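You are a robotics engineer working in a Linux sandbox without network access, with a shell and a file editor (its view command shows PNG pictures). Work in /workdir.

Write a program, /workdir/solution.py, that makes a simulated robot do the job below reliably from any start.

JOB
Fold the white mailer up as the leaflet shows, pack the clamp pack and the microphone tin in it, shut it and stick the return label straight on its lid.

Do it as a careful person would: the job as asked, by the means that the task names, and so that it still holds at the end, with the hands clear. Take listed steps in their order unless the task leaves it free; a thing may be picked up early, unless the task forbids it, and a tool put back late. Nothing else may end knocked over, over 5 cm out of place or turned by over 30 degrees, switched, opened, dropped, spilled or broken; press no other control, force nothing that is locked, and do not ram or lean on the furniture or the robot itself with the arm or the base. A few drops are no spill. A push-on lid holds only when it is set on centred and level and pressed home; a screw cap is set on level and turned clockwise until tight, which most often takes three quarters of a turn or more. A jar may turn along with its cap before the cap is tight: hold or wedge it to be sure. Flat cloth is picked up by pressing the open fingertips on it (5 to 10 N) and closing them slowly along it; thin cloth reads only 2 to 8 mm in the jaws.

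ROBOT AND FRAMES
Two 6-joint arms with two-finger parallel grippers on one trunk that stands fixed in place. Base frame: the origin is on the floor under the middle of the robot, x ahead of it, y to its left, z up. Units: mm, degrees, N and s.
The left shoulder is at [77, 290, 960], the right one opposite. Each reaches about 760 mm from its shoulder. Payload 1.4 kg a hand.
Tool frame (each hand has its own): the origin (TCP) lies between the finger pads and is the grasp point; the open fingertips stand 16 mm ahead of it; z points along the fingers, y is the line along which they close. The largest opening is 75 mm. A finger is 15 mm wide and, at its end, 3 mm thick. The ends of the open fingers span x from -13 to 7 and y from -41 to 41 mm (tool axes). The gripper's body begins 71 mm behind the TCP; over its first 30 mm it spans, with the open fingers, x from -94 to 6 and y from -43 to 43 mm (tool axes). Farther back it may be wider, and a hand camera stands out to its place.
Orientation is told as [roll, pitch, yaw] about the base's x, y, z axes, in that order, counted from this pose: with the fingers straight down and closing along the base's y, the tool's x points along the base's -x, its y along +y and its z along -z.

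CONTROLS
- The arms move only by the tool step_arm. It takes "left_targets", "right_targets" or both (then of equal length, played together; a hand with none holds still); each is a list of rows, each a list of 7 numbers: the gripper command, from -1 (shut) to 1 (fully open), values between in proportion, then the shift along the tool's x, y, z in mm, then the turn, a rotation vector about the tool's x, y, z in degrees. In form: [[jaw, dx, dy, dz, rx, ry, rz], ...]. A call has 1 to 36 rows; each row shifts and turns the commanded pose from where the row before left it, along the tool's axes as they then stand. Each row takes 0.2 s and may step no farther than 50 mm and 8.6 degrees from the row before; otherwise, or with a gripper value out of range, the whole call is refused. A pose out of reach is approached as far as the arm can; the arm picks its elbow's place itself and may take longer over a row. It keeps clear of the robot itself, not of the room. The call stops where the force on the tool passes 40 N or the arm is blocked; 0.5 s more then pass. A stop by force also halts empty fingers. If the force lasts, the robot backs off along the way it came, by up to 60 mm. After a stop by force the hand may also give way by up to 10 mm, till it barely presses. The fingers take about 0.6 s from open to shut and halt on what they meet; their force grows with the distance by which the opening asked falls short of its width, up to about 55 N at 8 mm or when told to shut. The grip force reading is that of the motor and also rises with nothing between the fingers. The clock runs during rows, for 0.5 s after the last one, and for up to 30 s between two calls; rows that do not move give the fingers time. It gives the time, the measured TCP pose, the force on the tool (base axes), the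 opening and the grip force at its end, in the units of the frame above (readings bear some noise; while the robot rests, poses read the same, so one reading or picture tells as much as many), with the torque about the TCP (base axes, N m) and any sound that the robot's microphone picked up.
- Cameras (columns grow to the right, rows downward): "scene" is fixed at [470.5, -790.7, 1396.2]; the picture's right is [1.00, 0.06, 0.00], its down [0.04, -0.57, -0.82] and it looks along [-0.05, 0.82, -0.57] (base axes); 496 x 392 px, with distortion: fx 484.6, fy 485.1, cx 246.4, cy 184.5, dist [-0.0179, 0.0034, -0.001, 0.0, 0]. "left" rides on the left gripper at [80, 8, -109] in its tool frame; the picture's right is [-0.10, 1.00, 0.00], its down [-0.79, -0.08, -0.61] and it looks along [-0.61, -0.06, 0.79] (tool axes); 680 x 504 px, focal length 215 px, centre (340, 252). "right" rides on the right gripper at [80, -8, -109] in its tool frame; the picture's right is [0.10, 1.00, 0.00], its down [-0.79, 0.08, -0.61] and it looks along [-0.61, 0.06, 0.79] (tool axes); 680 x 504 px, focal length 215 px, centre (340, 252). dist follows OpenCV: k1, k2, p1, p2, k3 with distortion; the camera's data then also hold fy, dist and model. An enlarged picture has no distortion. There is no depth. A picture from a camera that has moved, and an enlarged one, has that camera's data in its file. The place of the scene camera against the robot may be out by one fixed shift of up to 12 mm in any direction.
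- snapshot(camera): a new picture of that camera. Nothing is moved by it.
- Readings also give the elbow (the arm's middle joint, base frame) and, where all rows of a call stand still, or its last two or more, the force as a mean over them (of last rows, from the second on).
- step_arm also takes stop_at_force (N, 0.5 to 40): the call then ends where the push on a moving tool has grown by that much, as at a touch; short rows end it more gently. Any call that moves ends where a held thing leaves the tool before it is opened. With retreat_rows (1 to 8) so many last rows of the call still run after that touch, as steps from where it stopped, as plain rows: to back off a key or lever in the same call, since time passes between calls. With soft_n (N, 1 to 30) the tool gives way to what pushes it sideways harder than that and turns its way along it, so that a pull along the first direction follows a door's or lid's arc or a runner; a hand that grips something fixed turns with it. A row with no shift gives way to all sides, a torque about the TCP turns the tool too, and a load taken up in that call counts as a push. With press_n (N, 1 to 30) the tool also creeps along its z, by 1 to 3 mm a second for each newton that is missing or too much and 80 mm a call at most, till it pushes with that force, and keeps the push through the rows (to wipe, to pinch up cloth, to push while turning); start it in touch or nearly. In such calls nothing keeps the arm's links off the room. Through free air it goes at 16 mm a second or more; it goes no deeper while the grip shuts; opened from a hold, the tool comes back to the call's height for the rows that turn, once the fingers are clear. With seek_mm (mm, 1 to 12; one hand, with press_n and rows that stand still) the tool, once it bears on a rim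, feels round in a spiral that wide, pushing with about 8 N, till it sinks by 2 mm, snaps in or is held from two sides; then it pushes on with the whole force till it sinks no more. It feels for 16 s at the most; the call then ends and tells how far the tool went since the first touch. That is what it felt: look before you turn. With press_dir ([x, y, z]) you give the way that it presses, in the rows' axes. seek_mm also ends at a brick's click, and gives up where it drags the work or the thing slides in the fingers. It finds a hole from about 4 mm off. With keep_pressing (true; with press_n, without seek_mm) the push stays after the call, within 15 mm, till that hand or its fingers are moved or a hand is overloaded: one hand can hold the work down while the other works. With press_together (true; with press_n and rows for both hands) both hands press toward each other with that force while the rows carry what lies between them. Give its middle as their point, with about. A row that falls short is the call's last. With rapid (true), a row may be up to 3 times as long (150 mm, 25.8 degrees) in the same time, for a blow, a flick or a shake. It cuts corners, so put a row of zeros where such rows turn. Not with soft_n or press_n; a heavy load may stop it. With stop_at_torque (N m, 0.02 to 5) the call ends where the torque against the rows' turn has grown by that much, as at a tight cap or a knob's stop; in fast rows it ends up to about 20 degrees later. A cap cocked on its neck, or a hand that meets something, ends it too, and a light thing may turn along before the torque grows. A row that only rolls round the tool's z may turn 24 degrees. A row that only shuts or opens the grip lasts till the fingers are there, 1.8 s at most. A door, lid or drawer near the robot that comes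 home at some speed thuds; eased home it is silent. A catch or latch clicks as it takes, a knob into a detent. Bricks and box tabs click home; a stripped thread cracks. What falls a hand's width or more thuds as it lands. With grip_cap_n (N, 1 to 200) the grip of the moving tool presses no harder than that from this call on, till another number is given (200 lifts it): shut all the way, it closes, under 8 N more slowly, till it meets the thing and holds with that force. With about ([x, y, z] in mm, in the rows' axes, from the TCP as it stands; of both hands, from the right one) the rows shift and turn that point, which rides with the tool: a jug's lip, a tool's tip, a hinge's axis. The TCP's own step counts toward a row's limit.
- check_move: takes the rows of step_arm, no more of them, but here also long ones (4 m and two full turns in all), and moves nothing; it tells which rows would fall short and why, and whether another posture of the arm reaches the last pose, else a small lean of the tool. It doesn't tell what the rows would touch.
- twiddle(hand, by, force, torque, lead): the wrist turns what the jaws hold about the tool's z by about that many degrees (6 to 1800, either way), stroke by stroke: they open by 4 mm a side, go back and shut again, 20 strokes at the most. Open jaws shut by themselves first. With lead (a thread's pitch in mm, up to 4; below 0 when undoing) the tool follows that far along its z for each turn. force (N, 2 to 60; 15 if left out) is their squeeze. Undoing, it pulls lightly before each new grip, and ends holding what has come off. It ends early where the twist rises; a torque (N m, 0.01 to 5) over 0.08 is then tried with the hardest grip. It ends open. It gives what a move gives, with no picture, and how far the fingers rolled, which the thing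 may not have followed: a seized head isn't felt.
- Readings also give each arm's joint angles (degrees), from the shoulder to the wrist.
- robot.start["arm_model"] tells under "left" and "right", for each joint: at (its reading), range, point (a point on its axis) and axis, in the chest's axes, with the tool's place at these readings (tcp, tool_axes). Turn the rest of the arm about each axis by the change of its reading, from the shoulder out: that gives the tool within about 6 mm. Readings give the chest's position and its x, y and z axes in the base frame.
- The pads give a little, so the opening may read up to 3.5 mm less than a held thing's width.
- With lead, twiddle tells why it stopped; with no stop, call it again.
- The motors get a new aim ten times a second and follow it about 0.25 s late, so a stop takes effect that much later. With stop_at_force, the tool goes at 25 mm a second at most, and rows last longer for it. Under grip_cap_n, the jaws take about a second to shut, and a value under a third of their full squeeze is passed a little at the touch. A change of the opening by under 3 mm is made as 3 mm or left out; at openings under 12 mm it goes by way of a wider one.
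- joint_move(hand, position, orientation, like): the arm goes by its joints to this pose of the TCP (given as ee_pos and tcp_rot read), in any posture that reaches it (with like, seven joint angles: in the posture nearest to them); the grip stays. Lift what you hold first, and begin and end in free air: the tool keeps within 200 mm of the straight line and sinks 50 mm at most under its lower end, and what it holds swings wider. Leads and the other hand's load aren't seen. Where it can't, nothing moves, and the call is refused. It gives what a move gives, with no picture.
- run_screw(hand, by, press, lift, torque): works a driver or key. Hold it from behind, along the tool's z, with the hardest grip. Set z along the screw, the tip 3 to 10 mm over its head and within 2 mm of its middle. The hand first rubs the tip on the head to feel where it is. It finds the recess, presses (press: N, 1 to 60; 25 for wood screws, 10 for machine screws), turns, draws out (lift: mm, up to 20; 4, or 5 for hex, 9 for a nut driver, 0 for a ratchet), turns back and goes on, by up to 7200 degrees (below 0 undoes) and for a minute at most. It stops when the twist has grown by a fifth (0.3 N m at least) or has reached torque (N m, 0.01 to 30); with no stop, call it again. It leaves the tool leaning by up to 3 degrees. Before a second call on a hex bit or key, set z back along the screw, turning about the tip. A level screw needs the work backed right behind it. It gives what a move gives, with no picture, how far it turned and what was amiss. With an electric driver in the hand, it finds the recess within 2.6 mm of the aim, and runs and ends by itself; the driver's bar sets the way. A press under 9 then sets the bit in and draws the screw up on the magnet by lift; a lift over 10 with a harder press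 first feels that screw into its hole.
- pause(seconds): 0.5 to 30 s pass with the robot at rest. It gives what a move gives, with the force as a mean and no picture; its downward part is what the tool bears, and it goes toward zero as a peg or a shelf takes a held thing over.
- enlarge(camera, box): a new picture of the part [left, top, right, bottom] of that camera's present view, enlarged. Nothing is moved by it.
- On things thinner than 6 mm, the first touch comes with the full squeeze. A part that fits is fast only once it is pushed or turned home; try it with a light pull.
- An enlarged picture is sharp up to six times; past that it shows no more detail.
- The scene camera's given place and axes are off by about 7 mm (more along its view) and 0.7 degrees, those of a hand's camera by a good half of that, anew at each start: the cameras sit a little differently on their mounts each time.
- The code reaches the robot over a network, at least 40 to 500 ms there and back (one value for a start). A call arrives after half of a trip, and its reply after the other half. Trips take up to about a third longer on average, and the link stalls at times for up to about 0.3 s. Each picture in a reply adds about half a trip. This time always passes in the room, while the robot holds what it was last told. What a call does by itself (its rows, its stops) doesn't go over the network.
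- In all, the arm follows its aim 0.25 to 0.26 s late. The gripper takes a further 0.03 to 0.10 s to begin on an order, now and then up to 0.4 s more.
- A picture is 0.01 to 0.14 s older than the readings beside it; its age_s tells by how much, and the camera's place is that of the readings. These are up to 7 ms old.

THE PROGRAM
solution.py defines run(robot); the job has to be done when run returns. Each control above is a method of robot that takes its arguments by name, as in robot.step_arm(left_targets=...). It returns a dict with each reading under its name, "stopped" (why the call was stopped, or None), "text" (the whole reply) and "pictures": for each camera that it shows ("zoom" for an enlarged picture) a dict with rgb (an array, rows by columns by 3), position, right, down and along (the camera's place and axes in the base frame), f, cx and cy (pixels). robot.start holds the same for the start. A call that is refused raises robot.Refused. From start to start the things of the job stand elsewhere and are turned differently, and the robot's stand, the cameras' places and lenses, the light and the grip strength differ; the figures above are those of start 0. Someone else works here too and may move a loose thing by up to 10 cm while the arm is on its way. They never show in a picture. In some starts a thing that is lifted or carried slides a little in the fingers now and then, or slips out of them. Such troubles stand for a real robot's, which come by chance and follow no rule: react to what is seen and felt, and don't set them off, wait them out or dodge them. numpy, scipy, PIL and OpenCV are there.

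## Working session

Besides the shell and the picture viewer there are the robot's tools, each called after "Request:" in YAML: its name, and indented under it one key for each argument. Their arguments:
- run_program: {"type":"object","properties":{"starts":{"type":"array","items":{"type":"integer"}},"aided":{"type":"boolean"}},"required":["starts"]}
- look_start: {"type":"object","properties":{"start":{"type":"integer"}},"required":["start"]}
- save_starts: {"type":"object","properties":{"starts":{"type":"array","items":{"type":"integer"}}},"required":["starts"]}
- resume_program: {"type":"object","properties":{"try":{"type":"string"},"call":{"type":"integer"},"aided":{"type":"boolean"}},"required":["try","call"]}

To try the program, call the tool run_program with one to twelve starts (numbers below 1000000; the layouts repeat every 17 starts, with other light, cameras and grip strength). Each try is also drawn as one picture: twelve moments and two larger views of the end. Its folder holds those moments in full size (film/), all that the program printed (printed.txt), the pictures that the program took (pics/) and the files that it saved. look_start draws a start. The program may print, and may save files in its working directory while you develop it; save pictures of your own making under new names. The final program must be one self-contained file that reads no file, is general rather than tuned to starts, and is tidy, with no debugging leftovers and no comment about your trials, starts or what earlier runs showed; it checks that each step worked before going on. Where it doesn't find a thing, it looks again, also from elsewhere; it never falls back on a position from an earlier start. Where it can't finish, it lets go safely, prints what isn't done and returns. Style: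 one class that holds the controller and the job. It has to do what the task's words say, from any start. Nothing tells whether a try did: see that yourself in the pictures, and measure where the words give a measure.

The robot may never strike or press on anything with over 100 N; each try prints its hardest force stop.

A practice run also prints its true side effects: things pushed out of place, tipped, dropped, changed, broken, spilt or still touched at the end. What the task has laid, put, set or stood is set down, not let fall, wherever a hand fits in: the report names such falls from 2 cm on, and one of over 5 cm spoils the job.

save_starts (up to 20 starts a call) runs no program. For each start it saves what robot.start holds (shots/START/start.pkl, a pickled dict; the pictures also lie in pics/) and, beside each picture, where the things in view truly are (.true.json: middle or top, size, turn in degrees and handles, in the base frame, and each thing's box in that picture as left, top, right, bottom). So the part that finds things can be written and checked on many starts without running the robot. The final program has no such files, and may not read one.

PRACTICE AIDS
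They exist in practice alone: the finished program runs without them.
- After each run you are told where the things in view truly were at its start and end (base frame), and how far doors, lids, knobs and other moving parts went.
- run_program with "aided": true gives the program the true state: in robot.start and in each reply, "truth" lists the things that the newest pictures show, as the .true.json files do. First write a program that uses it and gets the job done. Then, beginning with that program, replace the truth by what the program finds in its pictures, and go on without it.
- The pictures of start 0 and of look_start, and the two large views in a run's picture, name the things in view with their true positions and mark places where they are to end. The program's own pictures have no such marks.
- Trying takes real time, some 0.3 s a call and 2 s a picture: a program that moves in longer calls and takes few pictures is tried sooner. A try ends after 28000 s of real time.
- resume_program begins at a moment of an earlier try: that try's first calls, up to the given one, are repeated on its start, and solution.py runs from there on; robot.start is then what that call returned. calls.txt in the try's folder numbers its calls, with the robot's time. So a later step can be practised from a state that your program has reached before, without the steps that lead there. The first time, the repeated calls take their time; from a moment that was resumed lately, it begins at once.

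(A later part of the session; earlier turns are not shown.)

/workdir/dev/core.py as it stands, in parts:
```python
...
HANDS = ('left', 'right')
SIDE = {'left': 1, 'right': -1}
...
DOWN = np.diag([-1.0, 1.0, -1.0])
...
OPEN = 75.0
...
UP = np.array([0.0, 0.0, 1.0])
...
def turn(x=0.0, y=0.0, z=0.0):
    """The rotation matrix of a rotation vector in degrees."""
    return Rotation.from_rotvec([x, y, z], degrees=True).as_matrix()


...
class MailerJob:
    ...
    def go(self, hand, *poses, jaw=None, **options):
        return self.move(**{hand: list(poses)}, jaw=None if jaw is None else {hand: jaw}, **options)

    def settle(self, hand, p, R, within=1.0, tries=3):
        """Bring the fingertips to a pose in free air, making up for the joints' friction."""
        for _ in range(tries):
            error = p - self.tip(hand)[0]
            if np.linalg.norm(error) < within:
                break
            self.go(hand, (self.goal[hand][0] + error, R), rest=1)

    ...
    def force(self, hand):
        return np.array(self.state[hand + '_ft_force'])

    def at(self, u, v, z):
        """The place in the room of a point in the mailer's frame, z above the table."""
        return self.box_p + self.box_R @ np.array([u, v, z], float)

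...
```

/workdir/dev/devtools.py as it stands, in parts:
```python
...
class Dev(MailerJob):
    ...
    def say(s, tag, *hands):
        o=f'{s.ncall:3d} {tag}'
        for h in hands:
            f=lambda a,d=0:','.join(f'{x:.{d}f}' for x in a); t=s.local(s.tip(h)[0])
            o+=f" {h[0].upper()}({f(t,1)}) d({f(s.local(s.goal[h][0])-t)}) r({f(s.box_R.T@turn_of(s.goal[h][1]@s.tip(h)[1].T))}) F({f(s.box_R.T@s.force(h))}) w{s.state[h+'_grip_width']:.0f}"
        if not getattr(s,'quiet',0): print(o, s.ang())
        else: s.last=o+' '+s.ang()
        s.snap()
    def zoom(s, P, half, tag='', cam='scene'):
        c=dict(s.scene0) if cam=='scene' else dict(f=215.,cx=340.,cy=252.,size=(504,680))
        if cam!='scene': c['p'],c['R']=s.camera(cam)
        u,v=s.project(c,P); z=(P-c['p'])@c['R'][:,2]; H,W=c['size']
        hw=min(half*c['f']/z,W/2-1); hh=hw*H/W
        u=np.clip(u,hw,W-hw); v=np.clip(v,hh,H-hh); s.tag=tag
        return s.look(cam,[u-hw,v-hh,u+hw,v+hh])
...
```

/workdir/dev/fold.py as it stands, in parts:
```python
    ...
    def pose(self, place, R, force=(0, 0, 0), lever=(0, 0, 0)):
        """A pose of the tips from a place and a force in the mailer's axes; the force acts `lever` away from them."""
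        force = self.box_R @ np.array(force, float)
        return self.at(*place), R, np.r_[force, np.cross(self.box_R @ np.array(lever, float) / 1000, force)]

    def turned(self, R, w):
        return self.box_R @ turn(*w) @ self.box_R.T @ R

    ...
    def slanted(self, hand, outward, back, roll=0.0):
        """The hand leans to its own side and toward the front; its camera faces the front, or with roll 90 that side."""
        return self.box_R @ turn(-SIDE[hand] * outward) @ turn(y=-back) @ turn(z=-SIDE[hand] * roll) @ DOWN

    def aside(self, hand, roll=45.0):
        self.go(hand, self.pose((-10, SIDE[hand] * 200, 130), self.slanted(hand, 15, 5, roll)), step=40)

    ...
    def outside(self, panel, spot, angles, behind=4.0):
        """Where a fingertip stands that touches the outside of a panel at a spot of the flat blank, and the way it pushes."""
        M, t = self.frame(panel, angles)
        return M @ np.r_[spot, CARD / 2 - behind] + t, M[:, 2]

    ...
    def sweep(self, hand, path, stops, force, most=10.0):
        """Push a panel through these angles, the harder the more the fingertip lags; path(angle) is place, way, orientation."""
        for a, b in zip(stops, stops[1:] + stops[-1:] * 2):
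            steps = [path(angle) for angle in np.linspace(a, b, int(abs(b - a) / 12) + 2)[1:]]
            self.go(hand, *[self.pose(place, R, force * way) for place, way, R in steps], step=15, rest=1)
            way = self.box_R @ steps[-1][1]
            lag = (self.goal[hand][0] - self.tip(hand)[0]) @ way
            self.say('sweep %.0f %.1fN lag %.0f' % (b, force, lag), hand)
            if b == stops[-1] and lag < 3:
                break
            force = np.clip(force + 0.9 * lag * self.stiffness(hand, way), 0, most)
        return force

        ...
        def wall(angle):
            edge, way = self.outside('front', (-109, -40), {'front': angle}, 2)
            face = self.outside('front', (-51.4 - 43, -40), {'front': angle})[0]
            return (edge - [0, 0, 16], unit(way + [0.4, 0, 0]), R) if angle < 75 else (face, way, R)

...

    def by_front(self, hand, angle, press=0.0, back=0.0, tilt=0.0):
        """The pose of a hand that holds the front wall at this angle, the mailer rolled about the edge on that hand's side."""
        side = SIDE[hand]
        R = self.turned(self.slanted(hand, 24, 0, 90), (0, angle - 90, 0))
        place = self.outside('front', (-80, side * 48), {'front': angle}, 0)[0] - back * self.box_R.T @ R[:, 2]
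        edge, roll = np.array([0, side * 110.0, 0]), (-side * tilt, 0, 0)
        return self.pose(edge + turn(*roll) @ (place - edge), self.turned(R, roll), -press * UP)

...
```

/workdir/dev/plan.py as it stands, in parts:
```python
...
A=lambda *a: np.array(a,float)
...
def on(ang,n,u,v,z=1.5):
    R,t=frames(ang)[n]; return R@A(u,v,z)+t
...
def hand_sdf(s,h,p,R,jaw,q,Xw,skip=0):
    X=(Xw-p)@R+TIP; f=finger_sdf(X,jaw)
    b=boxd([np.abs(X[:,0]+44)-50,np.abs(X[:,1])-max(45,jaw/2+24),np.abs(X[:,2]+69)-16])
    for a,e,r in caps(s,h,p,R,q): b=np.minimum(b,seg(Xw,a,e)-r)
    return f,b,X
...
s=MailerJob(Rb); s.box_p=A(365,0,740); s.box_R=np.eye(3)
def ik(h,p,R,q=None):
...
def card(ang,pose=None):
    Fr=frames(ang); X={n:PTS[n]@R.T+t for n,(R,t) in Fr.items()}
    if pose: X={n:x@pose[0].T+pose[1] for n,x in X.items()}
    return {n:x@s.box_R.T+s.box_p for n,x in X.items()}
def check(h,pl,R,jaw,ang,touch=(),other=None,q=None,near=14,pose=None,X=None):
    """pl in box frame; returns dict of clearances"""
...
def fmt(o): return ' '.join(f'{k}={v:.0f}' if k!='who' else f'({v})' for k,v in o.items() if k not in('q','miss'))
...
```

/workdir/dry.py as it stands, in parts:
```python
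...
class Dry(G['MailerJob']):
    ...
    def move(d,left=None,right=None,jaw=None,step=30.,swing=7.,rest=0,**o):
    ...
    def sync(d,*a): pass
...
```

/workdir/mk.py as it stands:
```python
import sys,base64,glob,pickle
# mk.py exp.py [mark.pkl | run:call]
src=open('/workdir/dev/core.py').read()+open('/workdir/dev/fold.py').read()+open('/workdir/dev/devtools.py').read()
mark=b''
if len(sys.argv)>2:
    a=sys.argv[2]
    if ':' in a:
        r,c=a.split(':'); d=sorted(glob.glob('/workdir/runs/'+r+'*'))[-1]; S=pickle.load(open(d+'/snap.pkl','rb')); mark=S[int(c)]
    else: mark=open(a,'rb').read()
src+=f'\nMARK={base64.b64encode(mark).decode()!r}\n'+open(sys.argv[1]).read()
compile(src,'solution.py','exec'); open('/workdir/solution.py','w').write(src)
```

Request:
resume_program:
  try: "057_start0"
  call: 74
  aided: true

```text
start 0: the program ran to its end; ended at 247 s after 54 calls; force stops 0; side effects: ml box right back ear is still touched; ml box left side is still touched; ml box left inner is still touched; picture: runs/063_start0/film.png
truly, at the start (base frame, mm): white mailer middle [432.0, -7.0, 741.0], turned -121.0 degrees; clamp pack middle [454.0, 276.0, 752.0], turned -25.0 degrees; white mailer inside top [435.0, -9.0, 743.0], turned -121.0 degrees; microphone tin middle [500.0, 360.0, 752.0], turned -29.0 degrees; return label middle [460.0, -315.0, 815.0], turned -101.0 degrees; white mailer left front ear middle [417.0, 122.0, 741.0], turned to -0.0 degrees (shut 90.0, open 0.0); white mailer front wall middle [364.0, 35.0, 741.0], turned to 0.0 degrees (shut 90.0, open 0.0); white mailer right front ear middle [312.0, -54.0, 741.0], turned to -0.0 degrees (shut 90.0, open 0.0); white mailer right wall top middle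 [358.0, -130.0, 741.0], turned to -0.0 degrees (shut 90.0, open 0.0); white mailer right inner wall middle [342.0, -156.0, 741.0], turned to -0.0 degrees (shut 90.0, open 0.0); white mailer left outer wall middle [490.0, 89.0, 741.0], turned to -0.0 degrees (shut 90.0, open 0.0); white mailer right outer wall middle [374.0, -103.0, 741.0], turned to -0.0 degrees (shut 90.0, open 0.0); white mailer left wall top middle [506.0, 117.0, 741.0], turned to -0.0 degrees (shut 90.0, open 0.0); white mailer left inner wall middle [522.0, 143.0, 741.0], turned to -0.0 degrees (shut 90.0, open 0.0); white mailer right back ear middle [446.0, -135.0, 741.0], turned to 0.0 degrees (shut 90.0, open 0.0); loan tray middle [477.0, 318.0, 744.0], turned -29.0 degrees
truly, at the end (base frame, mm): white mailer middle [384.0, -12.0, 741.0], turned -85.0 degrees; clamp pack middle [454.0, 276.0, 752.0], turned -25.0 degrees; white mailer inside top [388.0, -12.0, 743.0], turned -85.0 degrees; microphone tin middle [500.0, 360.0, 752.0], turned -29.0 degrees; return label middle [460.0, -315.0, 815.0], turned -101.0 degrees; white mailer right back ear middle [420.0, -91.0, 768.0], turned to 86.3 degrees (shut 90.0, open 0.0); white mailer left wall top middle [378.0, 68.0, 798.0], turned to 94.9 degrees (shut 90.0, open 0.0); white mailer left front ear middle [349.0, 66.0, 768.0], turned to 89.5 degrees (shut 90.0, open 0.0); white mailer left inner wall middle [379.0, 55.0, 772.0], turned to 65.6 degrees (shut 90.0, open 0.0); white mailer left outer wall middle [377.0, 71.0, 770.0], turned to 89.7 degrees (shut 90.0, open 0.0); white mailer right outer wall middle [394.0, -123.0, 742.0], turned to 0.8 degrees (shut 90.0, open 0.0); white mailer left back ear middle [406.0, 70.0, 768.0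], turned to 89.5 degrees (shut 90.0, open 0.0); white mailer right wall top middle [396.0, -155.0, 742.0], turned to 0.0 degrees (shut 90.0, open 0.0); white mailer right front ear middle [326.0, -113.0, 769.0], turned to -43.3 degrees (shut 90.0, open 0.0); white mailer right lid wing middle [441.0, -100.0, 849.0], turned to 0.4 degrees (shut 90.0, open 0.0); white mailer front wall middle [334.0, -16.0, 770.0], turned to 91.3 degrees (shut 90.0, open 0.0)
truly, parts that move: white mailer left front ear turns from 90 (shut) to 0 (open) degrees: -0 at the start, -43.3 to 172 on the way, 89.5 at the end; white mailer front wall turns from 90 (shut) to 0 (open) degrees: 0 at the start, 0 to 94.7 on the way, 91.3 at the end; white mailer right front ear turns from 90 (shut) to 0 (open) degrees: -0 at the start, -43.3 to -0 on the way, -43.3 at the end; white mailer right wall top turns from 90 (shut) to 0 (open) degrees: -0 at the start, -0 to -0 on the way, 0 at the end; white mailer right inner wall turns from 90 (shut) to 0 (open) degrees: -0 at the start, -0 to -0 on the way, 0 at the end; white mailer left outer wall turns from 90 (shut) to 0 (open) degrees: -0 at the start, -0 to 90.5 on the way, 89.7 at the end; white mailer right outer wall turns from 90 (shut) to 0 (open) degrees: -0 at the start, -0 to 11.3 on the way, 0.8 at the end; white mailer left wall top turns from 90 (shut) to 0 (open) degrees: -0 at the start, -0 to 98.6 on the way, 94.9 at the end
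[375.5  -7.7 740. ]
 94 tilted L(-51.8,59.0,43.6) d(0,0,3) r(-1,-0,-0) F(1,-2,-0) w2 F=91 LFe=95 RFe=-43 LBe=6 Lo=12 Lt=2 Li=1 |box 2,3,30 y0 t16
 96 astride R(76.4,-98.0,57.0) d(-2,2,-3) r(0,0,-0) F(-2,-1,0) w75 F=91 LFe=95 RBe=1 Lo=12 Lt=2 Li=2 |box 2,3,30 y0 t16
 97 pinched R(73.3,-92.9,59.3) d(1,-5,-3) r(-2,-1,0) F(4,1,-0) w2 F=89 B=1 LFe=95 RBe=28 Lo=11 Lt=2 Li=1 |box 1,4,25 y-1 t14
 98 down L(-49.8,44.6,32.0) d(-2,3,-2) r(1,1,0) F(-2,3,2) w2 R(76.8,-92.1,30.2) d(-5,3,-3) r(-1,1,-0) F(-5,-2,1) w2 F=92 lid=1 LFe=95 RBe=69 Lo=1 Lt=1 |box 5,-4,4 y0 t3
 99 lifted R(41.6,-82.9,34.2) d(-4,3,-2) r(-0,0,1) F(3,-0,4) w2 F=89 B=62 LFe=95 RFe=-43 RBe=91 Lo=1 Lt=1 |box 4,-4,2 y0 t0
101 rest R(60.7,-94.1,33.2) d(-2,1,-1) r(0,1,-0) F(-2,-0,1) w35 F=90 B=26 LFe=95 RFe=-43 RBe=49 Lo=1 Lt=1 |box 3,-4,2 y0 t0
114 swung R(26.3,-84.3,27.8) d(0,-0,-3) r(-0,-1,0) F(-0,-2,5) w2 B=84 LFe=94 RFe=-43 LBe=91 RBe=80 Lw=1 |box 1,-0,1 y0 t0
116 under L(-17.9,181.6,26.9) d(-2,0,-3) r(0,1,0) F(-1,-1,-0) w0 R(26.8,-89.3,25.4) d(-1,1,-2) r(1,0,-0) F(-1,0,7) w2 F=92 B=85 RFe=-43 RBe=79 Ro=11 Lt=1 Li=1 |box 0,0,18 y0 t11
117 down L(-20.9,180.2,25.8) d(-2,-0,-2) r(-0,1,-0) F(-1,0,1) w0 R(24.4,-84.1,26.3) d(-1,-1,-2) r(-1,-0,0) F(-1,-3,9) w2 F=92 B=84 RFe=-43 RBe=80 Lo=14 Ro=1 Lt=8 Li=7 |box 0,0,2 y0 t0
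118 a L(-22.4,74.6,98.2) d(2,2,1) r(-0,0,0) F(-0,2,1) w10 LFe=94 RFe=-43 LBe=91 RBe=82 Lo=90 Ro=1 Lt=8 Li=7 Lw=1 |box -3,-2,2 y2 t0
120 b L(-19.2,65.3,65.3) d(-1,2,-4) r(1,0,0) F(-1,5,4) w65 LFe=94 RFe=-43 LBe=92 RBe=84 Lo=90 Ro=1 Lt=36 Li=14 |box -1,-2,1 y1 t0
121 c 0N L(-22.6,63.2,48.9) d(3,4,2) r(1,-0,0) F(1,1,0) w46 LFe=94 RFe=-43 LBe=91 RBe=86 Lo=90 Ro=1 Lt=77 Li=11 |box -1,-4,1 y2 t0
122 d 2N L(-24.5,69.0,42.2) d(4,4,5) r(1,-1,-0) F(1,-1,3) w29 LFe=94 RFe=-43 LBe=91 RBe=86 Lo=90 Ro=1 Lt=99 Li=24 |box -2,-5,1 y3 t0
   ! 123 stopped in row 5 (left hand): the held thing left the tool; the commanded pose is now the measured one
124 e 2N L(-24.4,71.2,39.8) d(4,4,3) r(1,-1,1) F(-1,1,2) w21 F=91 LFe=94 RFe=-43 LBe=90 RBe=86 Lo=90 Lt=98 Li=48 |box -2,-5,1 y3 t0
125 f 7N L(-24.3,73.3,39.2) d(4,4,0) r(2,-1,0) F(-1,2,5) w16 F=91 LFe=89 RFe=-43 LBe=89 RBe=86 Lo=89 Ro=1 Lt=98 Li=63 |box -2,-5,1 y3 t0
126 g 34N L(-24.4,72.1,40.3) d(4,8,-5) r(4,-2,-2) F(-2,5,9) w15 F=91 LFe=90 RFe=-43 LBe=90 RBe=86 Lo=90 Ro=1 Lt=95 Li=66 |box -2,-5,1 y3 t0
```

```bash
cd /workdir
cat > dev/e35.py <<'EOF'
def experiment(s):
    hand,side='left',1
    def fingers(v, z, tilt, jaw, force=(0, 0), finger=1):
        out = turn(-side * tilt) @ [0, side, 0]
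        place = np.array([-11, side * v, z]) + finger * out * jaw / 2
        return *s.pose(place, s.slanted(hand, tilt, 30), (0, side * force[0], force[1])), jaw
    def astride(top, inner, reach, low, force):
        angles = {hand + ' outer': 90, hand + ' top': top, hand + ' inner': inner}
        p = s.outside(hand + ' inner', (0, side * (147.1 + reach)), angles, 1.5)[0]
        across, up = 85 - side * p[1], p[2] - low
        return fingers(85, low, np.degrees(np.arctan2(up, across)), np.hypot(across, up), force, -1)
    pivot=lambda z,tilt,jaw,force,v=85: fingers(v,z,tilt,jaw,force,-1)
    s.say('start','left','right')
    for name,poses in (('c',[astride(60, 25, 28, 37, (-3, -4))]),('d',[astride(85, 20, 18, 40, (-2, -6))]),('e',[astride(90, 40, 30, 33, (-2, -3))]),
        ('f',[pivot(25,-8,33,(-1,-1),88)]),('g',[pivot(24,-8,24,(-1,0),88)]),('h',[pivot(24,-7,14,(-1,0),88)]),('i',[pivot(24,-2,10,(0,0),86)]),('j',[pivot(24,3,10,(0,-8))])):
        s.go(hand,*poses,swing=4,rest=2,through=True)
        s.say(name+' %.0fN'%s.state['left_grasp_force'],hand)
    s.go(hand,pivot(24,0,30,(0,0),95),rest=2); s.say('open',hand)
    s.zoom(s.at(0,70,40),70,'f','right')
EOF
python3 mk.py dev/e35.py 063:120
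```

```text
(no output)
```

Request:
resume_program:
  try: "063_start0"
  call: 120
  aided: true

```text
start 0: the program ran to its end; ended at 253 s after 11 calls; force stops 0; side effects: ml box right back ear is still touched; picture: runs/064_start0/film.png
truly, at the start (base frame, mm): white mailer middle [432.0, -7.0, 741.0], turned -121.0 degrees; clamp pack middle [454.0, 276.0, 752.0], turned -25.0 degrees; white mailer inside top [435.0, -9.0, 743.0], turned -121.0 degrees; microphone tin middle [500.0, 360.0, 752.0], turned -29.0 degrees; return label middle [460.0, -315.0, 815.0], turned -101.0 degrees; white mailer left front ear middle [417.0, 122.0, 741.0], turned to -0.0 degrees (shut 90.0, open 0.0); white mailer front wall middle [364.0, 35.0, 741.0], turned to 0.0 degrees (shut 90.0, open 0.0); white mailer right front ear middle [312.0, -54.0, 741.0], turned to -0.0 degrees (shut 90.0, open 0.0); white mailer right wall top middle [358.0, -130.0, 741.0], turned to -0.0 degrees (shut 90.0, open 0.0); white mailer right inner wall middle [342.0, -156.0, 741.0], turned to -0.0 degrees (shut 90.0, open 0.0); white mailer left outer wall middle [490.0, 89.0, 741.0], turned to -0.0 degrees (shut 90.0, open 0.0); white mailer right outer wall middle [374.0, -103.0, 741.0], turned to -0.0 degrees (shut 90.0, open 0.0); white mailer left wall top middle [506.0, 117.0, 741.0], turned to -0.0 degrees (shut 90.0, open 0.0); white mailer left inner wall middle [522.0, 143.0, 741.0], turned to -0.0 degrees (shut 90.0, open 0.0); white mailer right back ear middle [446.0, -135.0, 741.0], turned to 0.0 degrees (shut 90.0, open 0.0); loan tray middle [477.0, 318.0, 744.0], turned -29.0 degrees
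truly, at the end (base frame, mm): white mailer middle [387.0, -11.0, 741.0], turned -87.0 degrees; clamp pack middle [454.0, 276.0, 752.0], turned -25.0 degrees; white mailer inside top [391.0, -11.0, 743.0], turned -87.0 degrees; microphone tin middle [500.0, 360.0, 752.0], turned -29.0 degrees; return label middle [460.0, -315.0, 815.0], turned -101.0 degrees; white mailer left front ear middle [355.0, 67.0, 768.0], turned to 89.5 degrees (shut 90.0, open 0.0); white mailer right back ear middle [420.0, -92.0, 768.0], turned to 84.5 degrees (shut 90.0, open 0.0); white mailer left outer wall middle [383.0, 72.0, 770.0], turned to 89.6 degrees (shut 90.0, open 0.0); white mailer left inner wall middle [383.0, 65.0, 772.0], turned to 98.2 degrees (shut 90.0, open 0.0); white mailer left wall top middle [383.0, 69.0, 799.0], turned to 81.0 degrees (shut 90.0, open 0.0); white mailer right outer wall middle [393.0, -123.0, 742.0], turned to 0.8 degrees (shut 90.0, open 0.0); white mailer left back ear middle [411.0, 70.0, 768.0], turned to 89.5 degrees (shut 90.0, open 0.0); white mailer right wall top middle [395.0, -155.0, 742.0], turned to 0.0 degrees (shut 90.0, open 0.0); white mailer right front ear middle [326.0, -111.0, 769.0], turned to -43.3 degrees (shut 90.0, open 0.0); white mailer right lid wing middle [441.0, -101.0, 849.0], turned to 0.4 degrees (shut 90.0, open 0.0); white mailer back wall middle [438.0, -9.0, 770.0], turned to 91.3 degrees (shut 90.0, open 0.0)
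truly, parts that move: white mailer left front ear turns from 90 (shut) to 0 (open) degrees: -0 at the start, -43.3 to 172 on the way, 89.5 at the end; white mailer front wall turns from 90 (shut) to 0 (open) degrees: 0 at the start, 0 to 94.7 on the way, 91.3 at the end; white mailer right front ear turns from 90 (shut) to 0 (open) degrees: -0 at the start, -43.3 to -0 on the way, -43.3 at the end; white mailer right wall top turns from 90 (shut) to 0 (open) degrees: -0 at the start, -0 to -0 on the way, 0 at the end; white mailer right inner wall turns from 90 (shut) to 0 (open) degrees: -0 at the start, -0 to -0 on the way, 0 at the end; white mailer left outer wall turns from 90 (shut) to 0 (open) degrees: -0 at the start, -0 to 90.5 on the way, 89.6 at the end; white mailer right outer wall turns from 90 (shut) to 0 (open) degrees: -0 at the start, -0 to 11.3 on the way, 0.8 at the end; white mailer left wall top turns from 90 (shut) to 0 (open) degrees: -0 at the start, -0 to 98.1 on the way, 81 at the end
120 start L(-19.2,65.3,65.3) d(-1,2,-4) r(1,0,0) F(-1,5,4) w65 R(22.1,-84.3,23.0) d(1,0,-2) r(-0,-0,0) F(-2,-0,11) w2 LFe=94 RFe=-43 LBe=92 RBe=84 Lo=90 Ro=1 Lt=36 Li=14 |box -1,-2,1 y1 t0
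121 c 0N L(-18.1,64.1,48.3) d(7,3,3) r(1,-1,1) F(-1,2,1) w46 LFe=94 RFe=-43 LBe=91 RBe=86 Lo=90 Ro=1 Lt=71 Li=21 |box -1,-4,1 y2 t0
122 d 1N L(-19.3,69.0,39.5) d(8,3,8) r(0,-2,0) F(1,0,2) w30 LFe=94 RFe=-43 LBe=91 RBe=86 Lo=89 Ro=1 Lt=98 Li=32 |box -2,-5,1 y2 t0
123 e 1N L(-17.9,64.4,37.0) d(7,4,-0) r(1,-2,0) F(-3,3,2) w33 F=91 LFe=94 RFe=-43 LBe=91 RBe=86 Lo=89 Lt=98 Li=34 |box -2,-5,1 y2 t0
124 f 1N L(-13.8,68.3,27.6) d(3,3,-5) r(1,-0,1) F(-3,3,3) w33 F=91 LFe=92 RFe=-43 LBe=91 RBe=86 Lo=89 Lt=98 Li=55 |box -1,-5,1 y2 t0
125 g 10N L(-11.2,71.1,27.9) d(0,5,-6) r(1,-0,-1) F(-2,2,4) w25 F=91 LFe=92 RFe=-43 LBe=91 RBe=86 Lo=90 Ro=1 Lt=92 Li=68 |box -1,-5,1 y2 t0
126 h 7N L(-7.9,73.7,28.6) d(-3,7,-5) r(1,1,-1) F(1,-1,2) w15 F=91 LFe=93 RFe=-43 LBe=93 RBe=85 Lo=90 Ro=2 Lt=70 Li=104 |box 2,-6,1 y1 t0
   ! 127 stopped in row 4 (left hand): the held thing left the tool; the commanded pose is now the measured one
128 i 2N L(-6.3,77.0,26.8) d(-5,4,-3) r(1,1,-0) F(2,-2,1) w10 F=91 LFe=90 RFe=-43 LBe=90 RBe=85 Lo=90 Ro=1 Lt=78 Li=102 |box 2,-5,1 y1 t0
129 j 5N L(-10.0,76.9,19.2) d(-1,3,5) r(0,0,0) F(4,-4,3) w10 F=91 LFe=90 RFe=-43 LBe=90 RBe=85 Lo=90 Ro=1 Lt=80 Li=100 |box 2,-5,1 y1 t0
   ! 130 heard: click
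130 open L(-13.6,82.2,21.9) d(3,-2,2) r(0,-1,0) F(-1,1,0) w30 B=91 LFe=90 RFe=-43 LBe=90 RBe=84 Lo=90 Ro=1 Lt=81 Li=98 |box 1,-4,1 y1 t0
```

```bash
cd /workdir
cat tmp/lay.py | head -40; python3 tmp/lay.py 2>&1 | head -24; cat tmp/p4.py | head -40
```

```text
import json,glob,numpy as np
for k in range(17):
    T={}
    for f in glob.glob(f'shots/{k}/pics/*.true.json'):
        d=json.load(open(f))
        for t in (d if isinstance(d,list) else d.get('things',d.get('truth'))): T[t['name']]=t
    m=T['white mailer']; c=np.array(m['centre'][:2]); y=np.radians(m['yaw']+90); R=np.array([[np.cos(y),-np.sin(y)],[np.sin(y),np.cos(y)]])
    o=f"{k:2d} box {c[0]:.0f},{c[1]:.0f} y{m['yaw']+90:.0f}"
    for n in ('loan tray','clamp pack','microphone tin','return label'):
        if n in T:
            t=T[n]; p=np.array(t['centre'][:2]); l=R.T@(p-c); o+=f" | {n[:4]} ({p[0]:.0f},{p[1]:.0f}) loc({l[0]:.0f},{l[1]:.0f}) y{(t['yaw']-m['yaw']-90+180)%360-180:.0f}"
    print(o, [n for n in T if 'mailer' not in n and n not in ('loan tray','clamp pack','microphone tin','return label')])
print(T['loan tray'],T['return label'],T['clamp pack'])
 0 box 432,-7 y-31 | loan (477,318) loc(-129,302) y2 | clam (454,276) loc(-127,254) y6 | micr (500,360) loc(-131,350) y2 | retu (460,-315) loc(183,-250) y-70 []
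 1 box 376,15 y-39 | loan (373,324) loc(-197,238) y148 | clam (419,340) loc(-171,280) y152 | micr (328,309) loc(-222,198) y148 | retu (355,-299) loc(181,-257) y-53 []
 2 box 449,70 y51 | loan (422,409) loc(246,234) y15 | clam (466,389) loc(259,188) y19 | micr (379,428) loc(234,280) y15 | retu (463,-249) loc(-239,-212) y-125 []
 3 box 450,-71 y17 | loan (509,262) loc(154,301) y-160 | clam (480,301) loc(137,347) y-156 | micr (538,224) loc(170,256) y-160 | retu (570,-364) loc(29,-315) y-120 []
 4 box 419,-56 y-23 | clam (552,277) loc(-8,358) y-117 | micr (608,199) loc(74,309) y-121 | retu (565,-445) loc(286,-301) y-53 []
 5 box 481,-60 y0 | loan (478,276) loc(-3,336) y-143 | clam (450,314) loc(-31,374) y-139 | micr (507,237) loc(26,297) y-143 | retu (531,-323) loc(50,-263) y-118 []
 6 box 460,-26 y36 | loan (362,262) loc(90,291) y47 | clam (410,256) loc(125,258) y51 | micr (315,269) loc(56,324) y47 | retu (437,-373) loc(-223,-267) y-119 []
 7 box 364,58 y-29 | clam (411,339) loc(-95,269) y-59 | micr (507,335) loc(-9,312) y-63 | retu (430,-322) loc(242,-300) y-59 []
 8 box 306,10 y5 | clam (387,330) loc(109,312) y-144 | micr (444,253) loc(159,230) y-148 | retu (311,-373) loc(-28,-382) y-116 []
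 9 box 403,-72 y55 | clam (454,357) loc(381,204) y150 | micr (489,268) loc(328,125) y146 | retu (431,-337) loc(-201,-175) y-153 []
10 box 249,96 y-15 | clam (449,230) loc(159,181) y12 | micr (461,325) loc(146,276) y8 | retu (330,-317) loc(185,-378) y-53 []
11 box 311,-13 y9 | clam (278,298) loc(16,312) y-64 | micr (361,347) loc(106,348) y-68 | retu (330,-316) loc(-29,-302) y-131 []
12 box 379,10 y35 | loan (404,361) loc(222,273) y18 | clam (442,332) loc(236,228) y22 | micr (366,389) loc(207,318) y18 | retu (355,-312) loc(-204,-250) y-131 []
13 box 373,-50 y-39 | clam (486,287) loc(-124,333) y132 | micr (390,289) loc(-200,274) y128 | retu (417,-395) loc(251,-240) y-30 []
14 box 469,3 y-17 | loan (445,334) loc(-120,310) y-12 | clam (422,292) loc(-129,263) y-8 | micr (469,376) loc(-109,357) y-12 | retu (557,-340) loc(184,-302) y-88 ['label feeder']
15 box 321,-58 y2 | clam (425,285) loc(116,339) y-143 | micr (480,207) loc(168,259) y-147 | retu (360,-398) loc(27,-341) y-77 []
16 box 272,2 y23 | loan (328,375) loc(197,321) y135 | clam (346,419) loc(231,355) y139 | micr (310,330) loc(163,287) y135 | retu (298,-301) loc(-94,-289) y-111 []
{'name': 'loan tray', 'centre': [328.0, 375.0, 744.0], 'size': [110.0, 200.0, 8.0], 'yaw': 158.0, 'tilt': 0, 'foot_top_z': [740.0, 748.0], 'box': [350, 108, 494, 222]} {'name': 'return label', 'centre': [298.0, -301.0, 815.0], 'size': [60.0, 85.0, 0.0], 'yaw': -88.0, 'tilt': 0, 'foot_top_z': [814.0, 816.0]} {'name': 'clamp pack', 'centre': [346.0, 419.0, 752.0], 'size': [56.0, 40.0, 17.0], 'yaw': 162.0, 'tilt': 0, 'foot_top_z': [744.0, 761.0], 'box': [426, 162, 471, 206]}
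exec(open('/workdir/dev/plan.py').read())
import itertools
s.box_p=A(365,-10,740)
def slanted(h,o,b,r): return turn(-SIDE[h]*o)@turn(y=-b)@turn(z=-SIDE[h]*r)@DOWN
for B in (45,60):
  for phi in (0,30,60,90,120,160):
    ang={'F':90,'B':B,'LFe':85,'RFe':-41,'RBe':75,'LBe':phi}; X=card(ang); pl=on(ang,'LBe',78,116,-3.5); out=[]
    ear=X['LBe']; far=ear[np.linalg.norm(ear-s.at(*pl),axis=1)>14]; q=None
    for o,b,r in itertools.product((25,35,45,52),(0,12,25,35),(0,30,60,90)):
        R=slanted('left',o,b,r); c=check('left',pl,R,0,ang,touch=('LBe',),X=X,q=q)
        if c['miss']>1: c=check('left',pl,R,0,ang,touch=('LBe',),X=X)
        if c['miss']<1: q=c['q']
        e=hand_sdf(s,'left',s.at(*pl),R,0,None,far)[0].min()-1.5
        out.append((min(c['card'],c['joint']+5,c['board'],c['table']+8,e*3+6,20),o,b,r,e,fmt(c)))
    out.sort(reverse=True); print(B,phi,pl,[(int(x[0]),)+x[1:4] for x in out[:9]])
```

```bash
cd /workdir; cat > tmp/p5.py <<'EOF'
exec(open('/workdir/dev/plan.py').read())
import itertools
s.box_p=A(375,40,740)
def slanted(h,o,b,r): return turn(-SIDE[h]*o)@turn(y=-b)@turn(z=-SIDE[h]*r)@DOWN
base={'F':90,'B':90,'LFe':90,'LBe':90,'Lo':90,'Lt':81,'Li':98,'RFe':92}
Rl=slanted('left',0,30,0); pl_l=A(-10,80,30); ql=ik('left',s.at(*pl_l),Rl)[0]
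for phi,beh in ((25,16),(50,16),(90,5),(130,5),(175,5)):
    ang={**base,'RBe':phi}; X=card(ang); pl=on(ang,'RBe',76,-116,1.5-beh); out=[]
    ear=X['RBe']; far=ear[np.linalg.norm(ear-s.at(*pl),axis=1)>14]; q=None
    for o,b,r in itertools.product((25,35,45,52),(12,25,32,40),(-20,0,25,50)):
        R=slanted('right',o,b,r); c=check('right',pl,R,0,ang,touch=('RBe',),X=X,q=q,other=('left',pl_l,Rl,10,ql))
        if c['miss']>1: c=check('right',pl,R,0,ang,touch=('RBe',),X=X,other=('left',pl_l,Rl,10,ql))
        if c['miss']<1: q=c['q']
        e=hand_sdf(s,'right',s.at(*pl),R,0,None,far)[0].min()-1.5
        out.append((min(c['card'],c['joint']+5,c['board'],c['table']+8,c['arm'],e*3+6,20),o,b,r,e,fmt(c)))
    out.sort(reverse=True); print(phi,pl,[(int(x[0]),)+x[1:4] for x in out[:8]],out[0][5])
EOF
python3 tmp/p5.py
```

```text
25 [  50.7 -119.4   26.1] [(20, 52, 32, -20), (20, 52, 25, 0), (20, 52, 25, -20), (20, 52, 12, 0), (20, 52, 12, -20), (20, 45, 25, -20), (18, 45, 25, 0), (18, 45, 32, -20)] joint=35 card=21 (Rib) table=21 board=104 arm=174
50 [  34.1 -115.4   26.1] [(20, 52, 32, 0), (20, 52, 32, -20), (20, 52, 25, 0), (20, 52, 25, -20), (20, 52, 12, 0), (20, 52, 12, -20), (20, 45, 40, 0), (20, 45, 40, -20)] joint=33 card=21 (Rof) table=22 board=91 arm=167
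90 [ 15.4 -85.   26.1] [(12, 52, 25, -20), (11, 52, 32, -20), (11, 45, 25, -20), (10, 45, 32, -20), (10, 52, 32, 0), (9, 52, 40, -20), (9, 45, 40, 50), (8, 45, 40, -20)] joint=36 card=12 (RFef) table=22 board=83 arm=141
130 [ 20.6 -60.7  26.1] [(1, 25, 40, 50), (0, 52, 32, -20), (0, 35, 40, 50), (-1, 45, 32, -20), (-1, 52, 25, -20), (-2, 25, 40, 0), (-2, 45, 40, 25), (-2, 35, 40, 25)] joint=45 card=1 (lidb) table=35 board=86 arm=33
175 [ 43.3 -44.6  26.1] [(-6, 52, 40, -20), (-12, 25, 40, 50), (-12, 45, 40, 50), (-12, 52, 40, 50), (-12, 45, 40, -20), (-12, 35, 40, 50), (-13, 52, 32, -20), (-13, 52, 40, 25)] joint=22 card=-7 (Rwb) table=16 board=66 arm=92
```

```bash
cd /workdir; sed -i 's/((25,16),(50,16),(90,5),(130,5),(175,5))/((40,16),(90,5),(130,5),(172,5))/; s/itertools.product((25,35,45,52),(12,25,32,40),(-20,0,25,50))/itertools.product((10,22,35,48),(25,32,38,45),(-60,-30,50,70,90))/; s/76,-116/84,-116/' tmp/p5.py; python3 tmp/p5.py
```

```text
40 [  40.5 -117.9   34.1] [(20, 48, 38, -30), (20, 48, 32, -30), (20, 48, 25, -30), (20, 35, 38, -30), (20, 35, 32, -30), (20, 35, 32, -60), (19, 35, 25, -60), (19, 48, 45, -30)] joint=27 card=29 (Rib) table=28 board=71 arm=153
90 [ 15.4 -85.   34.1] [(11, 48, 25, -30), (11, 48, 32, -30), (10, 48, 38, 50), (10, 48, 38, -30), (10, 35, 32, -30), (9, 35, 25, -60), (9, 35, 38, -30), (9, 48, 45, -30)] joint=35 card=12 (RFef) table=26 board=81 arm=137
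130 [ 20.6 -60.7  34.1] [(7, 22, 32, -60), (7, 22, 25, 90), (5, 35, 25, 90), (5, 35, 25, -60), (5, 35, 32, -60), (4, 10, 45, -30), (4, 22, 32, 90), (4, 22, 45, 50)] joint=17 card=8 (Rwb) table=43 board=95 arm=53
172 [ 41.4 -45.   34.1] [(6, 35, 32, 90), (5, 35, 38, 90), (3, 35, 45, 70), (1, 48, 45, 70), (0, 48, 32, 90), (0, 48, 38, 90), (0, 48, 45, -30), (0, 22, 45, 90)] joint=48 card=7 (lidb) table=41 board=99 arm=22
```

```bash
cd /workdir; cp dev/fold.py dev/fold_q5.py
python3 - <<'EOF'
src=open('dev/fold.py').read()
a=src.index('    def by_front(self')
new='''    def tilted(self, hand, place, R, press, tilt):
        """The pose of a hand that holds the mailer and has rolled it about the lower edge on that hand's side."""
        edge, roll = np.array([0, SIDE[hand] * 90.0, 0]), (-SIDE[hand] * tilt, 0, 0)
        return self.pose(edge + turn(*roll) @ (place - edge), self.turned(R, roll), -press * UP)

    def by_front(self, hand, angle, press=0.0, back=0.0, tilt=0.0):
        """The pose of a hand that holds the front wall at this angle."""
        R = self.turned(self.slanted(hand, 24, 0, 90), (0, angle - 90, 0))
        place = self.outside('front', (-80, SIDE[hand] * 48), {'front': angle}, 0)[0] - back * self.box_R.T @ R[:, 2]
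        return self.tilted(hand, place, R, press, tilt)

    def by_ear(self, hand, angle, press=0.0, back=0.0, tilt=0.0, ear=85.0):
        """The pose of a hand that holds the back wall at this angle by its ear."""
        R = self.turned(self.slanted(hand, 90 - ear, -12 - self.taken_at[hand]), (0, -angle, 0))
        panel = hand + ' back ear'
        place = self.outside(panel, (74, SIDE[hand] * 107), {'back': angle, panel: ear}, 0)[0] - back * self.box_R.T @ R[:, 2]
        return self.tilted(hand, place, R, press, tilt)

    def by_side(self, hand, angle=90.0, press=0.0, back=0.0, tilt=0.0):
        """The pose of a hand that holds the double wall on its side."""
        R = self.slanted(hand, 0, 30)
        return self.tilted(hand, np.array([-11, SIDE[hand] * 80, 26]) - back * self.box_R.T @ R[:, 2], R, press, tilt)

    def grip(self, hand, by, angle, jaw=40.0):
        self.go(hand, by(hand, angle, back=80), by(hand, angle, back=45), jaw=jaw, rest=1)
        self.settle(hand, *by(hand, angle, back=45)[:2], within=3, tries=1)
        self.go(hand, by(hand, angle), step=15, rest=1)
        self.go(hand, jaw=0, rest=2)
        self.say('gripped', hand)

    def release(self, hand, by, angle, jaw=30.0):
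        self.go(hand, by(hand, angle), jaw=jaw, rest=2)
        self.go(hand, by(hand, angle, back=45), by(hand, angle, back=80))

    def fold_ear(self, hand, end, top=180):
        side, panel = SIDE[hand], '%s %s ear' % (hand, end)
        start = self.angle.get(panel, 0)
        stances = {'front': ([12, 25, 36, 36, 32], [18, 14, 8, -5, -18], [95, 85, 35, 0, 0]),
                   'back': ([46, 46, 46, 43, 35], [5, 5, 15, 23, 30], [0, 0, 10, 25, 30])}[end]

        def ear(angle, behind=5.0):
            R = self.slanted(hand, *[np.interp(angle, [-40, 0, 60, 110, 160], a) for a in stances])
            return *self.outside(panel, (78 if end == 'back' else -73, side * 116), {**self.angle, panel: angle}, behind), R

        p, _, R = ear(start, 16)
        away = -self.box_R.T @ R[:, 2]
        self.go(hand, self.pose(p + 75 * away + [0, 0, 30], R), self.pose(p + 60 * away, R), self.pose(p, R), jaw=0)
        self.sweep(hand, ear, [start] + [a for a in (10, 60, 120, 160) if a > start + 25] + [top], 1.5, 4)
        p, way, R = ear(top)
        away = -self.box_R.T @ R[:, 2]
        self.go(hand, self.pose(p, R), self.pose(p - 12 * way, R), self.pose(p - 15 * way + 75 * away, R))
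        self.say('rest', hand)

    def lift_back(self, hand, holder):
        """Raise the back wall half way by an ear, which the holder offers by tilting the mailer."""
        def astride(lean, v, z, jaw):
            return *self.pose((74, SIDE[hand] * v, z), self.slanted(hand, lean, -12)), jaw

        self.taken_at[hand] = 0.0
        self.go(holder, self.by_front(holder, 90, 1, tilt=18), rest=1)
        self.say('tilted', holder)
        self.go(hand, astride(50, 160, 130, OPEN), astride(50, 150, 60, OPEN), rest=1)
        self.go(hand, astride(50, 96, 54, OPEN), step=12)
        self.go(hand, astride(45, 98, 56, 0), step=1, rest=3)
        self.say('pinched', hand)
        self.move(**{holder: [self.by_front(holder, 90, 3)], hand: [self.by_ear(hand, 0, ear=70)]}, step=10, swing=4, rest=1)
        self.go(hand, *[self.by_ear(hand, a, 3) for a in np.linspace(0, 46, 6)], rest=1)
        self.say('lifted', hand)

    def roll_side(self, hand, holder, by, tilt):
        side = SIDE[hand]

        def fingers(v, z, lean, jaw, force=(0, 0), finger=1, u=-9):
            """One fingertip (1: the inner, -1: the outer) stands at v and z."""
            place = np.array([u, side * v, z]) + finger * (turn(-side * lean) @ [0, side, 0]) * jaw / 2
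            return *self.pose(place, self.slanted(hand, lean, 30), (0, side * force[0], force[1])), jaw

        def flap(outer, top, lean, jaw, force):
            p, way = self.outside(hand + ' inner', (0, side * 186), {hand + ' outer': outer, hand + ' top': top}, 3)
            return fingers(side * p[1], p[2], lean, jaw, force * way[1:] * [side, 1], u=-16)

        def astride(top, inner, reach, low, force):
            """The outer fingertip leans on the outer wall, `low` above the table; the other bears on the inner wall."""
            angles = {hand + ' outer': 90, hand + ' top': top, hand + ' inner': inner}
            p = self.outside(hand + ' inner', (0, side * (147.1 + reach)), angles, 1.5)[0]
            across, up = 85 - side * p[1], p[2] - low
            return fingers(85, low, np.degrees(np.arctan2(up, across)), np.hypot(across, up), force, -1)

        end = 295 * np.array([np.cos(np.radians(tilt - 2)), np.sin(np.radians(tilt - 2))]) - [90, 0]
        self.go(holder, by(holder, 85, 4, tilt=tilt), rest=1); self.say('tilted', holder)
        under = [fingers(end[0] + v, end[1] + z, 50, 0, u=-16) for v, z in ((34, 40), (22, -26), (-18, -34))]
        self.go(hand, *under, step=20)
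        self.say('under', hand)
        self.move(**{holder: [by(holder, 85, 7)], hand: [fingers(*((175, 28) if tilt < 15 else (140, 56)), 50, 0, (-0.5, 0.5), u=-16)]},
                  step=8, swing=4, rest=1)
        self.say('down', hand)
        self.go(hand, fingers(132, 62, 50, 0, (-1, 1), u=-16), fingers(104, 90, 52, 0, (-1, 1), u=-16), flap(88, 20, 55, 10, 1.5), step=15)
        self.go(holder, by(holder, 92, 7))
        self.say('a', hand); self.sync()
        self.go(hand, flap(90, 35, 58, 60, 2.5), astride(35, 18, 38, 34, (-4, -2)), step=10, rest=1)
        self.say('b', hand)
        self.go(hand, astride(60, 25, 28, 37, (-3, -4)), astride(85, 20, 18, 40, (-2, -6)), swing=3, rest=2, through=True)
        self.say('d', hand)
        self.go(hand, astride(90, 40, 30, 33, (-2, -3)), fingers(88, 25, -8, 33, (-1, -1), -1), swing=4, rest=1, through=True)
        self.say('f', hand)
        self.go(hand, fingers(88, 24, -8, 24, (-1, 0), -1), fingers(88, 24, -7, 14, (-1, 0), -1), fingers(86, 24, -2, 10, (0, 0), -1),
                swing=1, rest=2, through=True)
        self.say('i', hand)
        self.go(hand, fingers(85, 24, 3, 10, (0, -8), -1), swing=3, rest=2, through=True)
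        self.say('j', hand)
        self.go(hand, by(holder, 90, 7)[:0] or self.by_side(hand), jaw=30, rest=2)
        self.say('open', hand)
'''
src=src[:a]+new.replace("by(holder, 90, 7)[:0] or ","")
src=src.replace("            self.say('sweep %.0f %.1fN lag %.0f' % (b, force, lag), hand)\n","            if b == stops[-1]: self.say('sweep %.0f %.1fN lag %.0f' % (b, force, lag), hand)\n")
open('dev/fold.py','w').write(src)
EOF
cat > dev/e36.py <<'EOF'
def experiment(s):
    s.angle={'front':95,'left front ear':-43,'right front ear':-43}; s.taken_at={}
    L,R=HANDS; s.quiet=1
    s.box_p,s.box_R=A(358,-10,740),np.eye(3); s.go(R,s.by_front(R,90,1),step=10,rest=1); s.sync()
    s.go(R,s.by_front(R,82,6)); s.angle['front']=82
    s.fold_ear(L,'front'); s.angle['left front ear']=92; s.aside(L,0); s.angle['front']=90; s.quiet=0
    s.lift_back(L,R); s.angle.update({'back':46,'left back ear':85})
    s.release(R,s.by_front,90); s.aside(R,0); s.sync()
    s.fold_ear(R,'back'); s.angle['right back ear']=92; s.sync(); s.taken_at[R]=46; s.grip(R,s.by_ear,46); s.go(R,s.by_ear(R,46,3))
    s.release(L,s.by_ear,46,40); s.angle['left back ear']=40; s.sync(); s.fold_ear(L,'back'); s.angle['left back ear']=92; s.aside(L,0)
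    s.go(R,*[s.by_ear(R,a,3) for a in (56,66,76,85)],rest=1); s.angle['back']=90; s.sync()
    s.roll_side(L,R,s.by_ear,13); s.angle.update({'left outer':90,'left top':81,'left inner':98}); s.sync()
    s.go(L,s.by_side(L),rest=1); s.go(L,jaw=0,rest=2); s.release(R,s.by_ear,90); s.say('released',L)
    s.box_p,s.box_R=A(375,35,740),np.eye(3); s.go(L,s.by_side(L,90,4),step=10,rest=1); s.aside(R,80); s.sync()
    s.fold_ear(R,'front'); s.angle['right front ear']=92; s.aside(R,0); s.sync()
    s.roll_side(R,L,s.by_side,24); s.zoom(s.at(0,0,60),150,'f')
EOF
python3 dry.py dev/e36.py 375 -8 0 2>&1 | head -50
```

```text
1 __init__:14 ljoint=13
2 __init__:14 rjoint=11
5 fold_ear:614 larm=12 lboard=11
25 fold_ear sweep:459 rbody:RFe=12
26 fold_ear sweep:459 rbody:RFe=6
28 grip:592 rjoint=7 rbody:flap=8
29 grip:594 rbody:Rw=-14
31 :787 rbody:Rw=-14
37 fold_ear sweep:459 lbody:LBe=10
41 roll_side:657 rbody:Rw=-16
43 roll_side:661 rbody:lid=-16
45 roll_side:665 rbody:Rw=-10
48 roll_side:671 larm=-9 lbody:lid=13
49 roll_side:673 larm=-4 lbody:Lw=13
50 roll_side:676 lbody:Lw=13
54 release:599 rbody:Rw=-14
60 fold_ear sweep:459 rbody:Rw=-3
61 fold_ear sweep:459 rbody:Rw=-19
62 fold_ear sweep:459 rbody:Rw=-29
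63 fold_ear sweep:459 rbody:Rw=-24
64 fold_ear:618 rbody:Rw=-11
73 roll_side:671 rarm=-21 rbody:Rw=13
74 roll_side:673 rarm=-15 rbody:Rw=13
75 roll_side:676 rbody:Rw=13
calls 76
```

```bash
cd /workdir; cat > tmp/p6.py <<'EOF'
exec(open('/workdir/dev/plan.py').read())
import itertools
s.box_p=A(375,30,740)
def slanted(h,o,b,r): return turn(-SIDE[h]*o)@turn(y=-b)@turn(z=-SIDE[h]*r)@DOWN
base={'F':90,'B':90,'LFe':90,'LBe':90,'Lo':90,'Lt':81,'Li':98,'RBe':90}
for lb in (30,45):
  Rl=slanted('left',0,lb,0); pl_l=A(-10,80,30); ql=ik('left',s.at(*pl_l),Rl)[0]
  for phi,beh in ((-43,16),(10,5),(60,5),(100,5),(135,5),(172,5)):
    ang={**base,'RFe':phi}; X=card(ang); pl=on(ang,'RFe',-73,-116,1.5-beh); out=[]
    ear=X['RFe']; far=ear[np.linalg.norm(ear-s.at(*pl),axis=1)>14]; q=None
    for o,b,r in itertools.product((12,25,35,45),(-18,-8,5,18),(0,35,65,90,110)):
        R=slanted('right',o,b,r); c=check('right',pl,R,0,ang,touch=('RFe',),X=X,q=q,other=('left',pl_l,Rl,10,ql))
        if c['miss']>1: c=check('right',pl,R,0,ang,touch=('RFe',),X=X,other=('left',pl_l,Rl,10,ql))
        if c['miss']<1: q=c['q']
        e=hand_sdf(s,'right',s.at(*pl),R,0,None,far)[0].min()-1.5
        out.append((min(c['card'],c['joint']+5,c['board'],c['table']+8,c['arm'],e*3+6,20),o,b,r,e,fmt(c)))
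    out.sort(reverse=True); print(phi,pl,[(int(x[0]),)+x[1:4] for x in out[:7]],out[0][5])
  break
ang={**base,'RFe':90,'Ro':90,'Rt':90,'Ri':60}
for name,pl_l,Rl in [('side%d'%b,A(u,80,z),slanted('left',0,b,0)) for b,u,z in ((30,-11,26),(40,-5,30),(50,0,34),(20,-25,30))]+[('front%d'%o,A(-51,v,30),slanted('left',o,0,r)) for o,v,r in ((24,48,90),(35,40,90),(45,35,90))]+[('side roll',A(-5,80,32),slanted('left',0,b,180)) for b in (45,)]:
    ql,m=ik('left',s.at(*pl_l),Rl); c0=check('left',pl_l,Rl,10,ang,touch=('Lo','Lt','Li','LFe','LBe','F') if 'side' in name else ('F',))
    print(name,fmt(c0),'|',[round(check('right',A(-9,-72,26),slanted('right',t,30,0),33,ang,other=('left',pl_l,Rl,10,ql))['arm']) for t in (-8,-4,0)])
EOF
python3 tmp/p6.py
```

```text
-43 [-87.7 -95.4  23.1] [(20, 25, 18, 65), (20, 12, 18, 110), (20, 12, 18, 90), (20, 12, 18, 65), (18, 25, 18, 110), (16, 25, 18, 90), (15, 12, 5, 110)] joint=32 card=25 (Ff) table=38 board=35 arm=78
10 [ -50.1 -116.3   23.1] [(13, 25, 18, 110), (12, 45, 18, 110), (12, 35, 18, 110), (11, 45, 18, 90), (11, 12, 18, 110), (9, 35, 18, 90), (7, 25, 18, 90)] joint=29 card=19 (Ff) table=36 board=58 arm=86
60 [ -22.7 -102.3   23.1] [(15, 45, 18, 0), (11, 45, 18, 110), (10, 45, 5, 110), (8, 45, 18, 65), (8, 45, 18, 35), (7, 45, 18, 90), (5, 45, -8, 110)] joint=34 card=17 (Rwb) table=30 board=56 arm=150
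100 [-15.1 -78.7  23.1] [(6, 45, -8, 90), (5, 45, -8, 110), (4, 45, 18, 65), (2, 45, 5, 110), (1, 45, 5, 90), (0, 45, 18, 35), (-1, 45, -18, 110)] joint=44 card=6 (Rwb) table=33 board=160 arm=90
135 [-22.4 -58.1  23.1] [(3, 45, 18, 0), (2, 45, -8, 90), (2, 35, 18, 0), (1, 45, 18, 65), (0, 45, -18, 110), (-1, 45, 5, 65), (-1, 35, 5, 65)] joint=38 card=3 (Rwb) table=30 board=57 arm=107
172 [-41.4 -45.   23.1] [(4, 45, -18, 90), (1, 45, -8, 90), (-1, 45, -8, 65), (-3, 45, 5, 0), (-3, 45, -18, 110), (-5, 35, 5, 0), (-7, 25, 5, 0)] joint=41 card=4 (RBeb) table=28 board=147 arm=49
side30 joint=44 card=13 (Lwb) table=42 board=49 | [-29, -17, -2]
side40 joint=36 card=19 (Ltb) table=42 board=54 | [-20, -9, 4]
side50 joint=29 card=15 (Fb) table=34 board=66 | [3, 11, 22]
side20 joint=51 card=9 (Lwb) table=48 board=46 | [-21, -10, 3]
front24 joint=51 card=7 (Ltf) table=47 board=114 | [-25, -13, 1]
front35 joint=44 card=6 (Ltf) table=44 board=114 | [4, 18, 28]
front45 joint=39 card=1 (Ltf) table=40 board=114 | [21, 25, 33]
side roll joint=-53 card=15 (Lob) table=11 board=-0 | [25, 39, 53]
```

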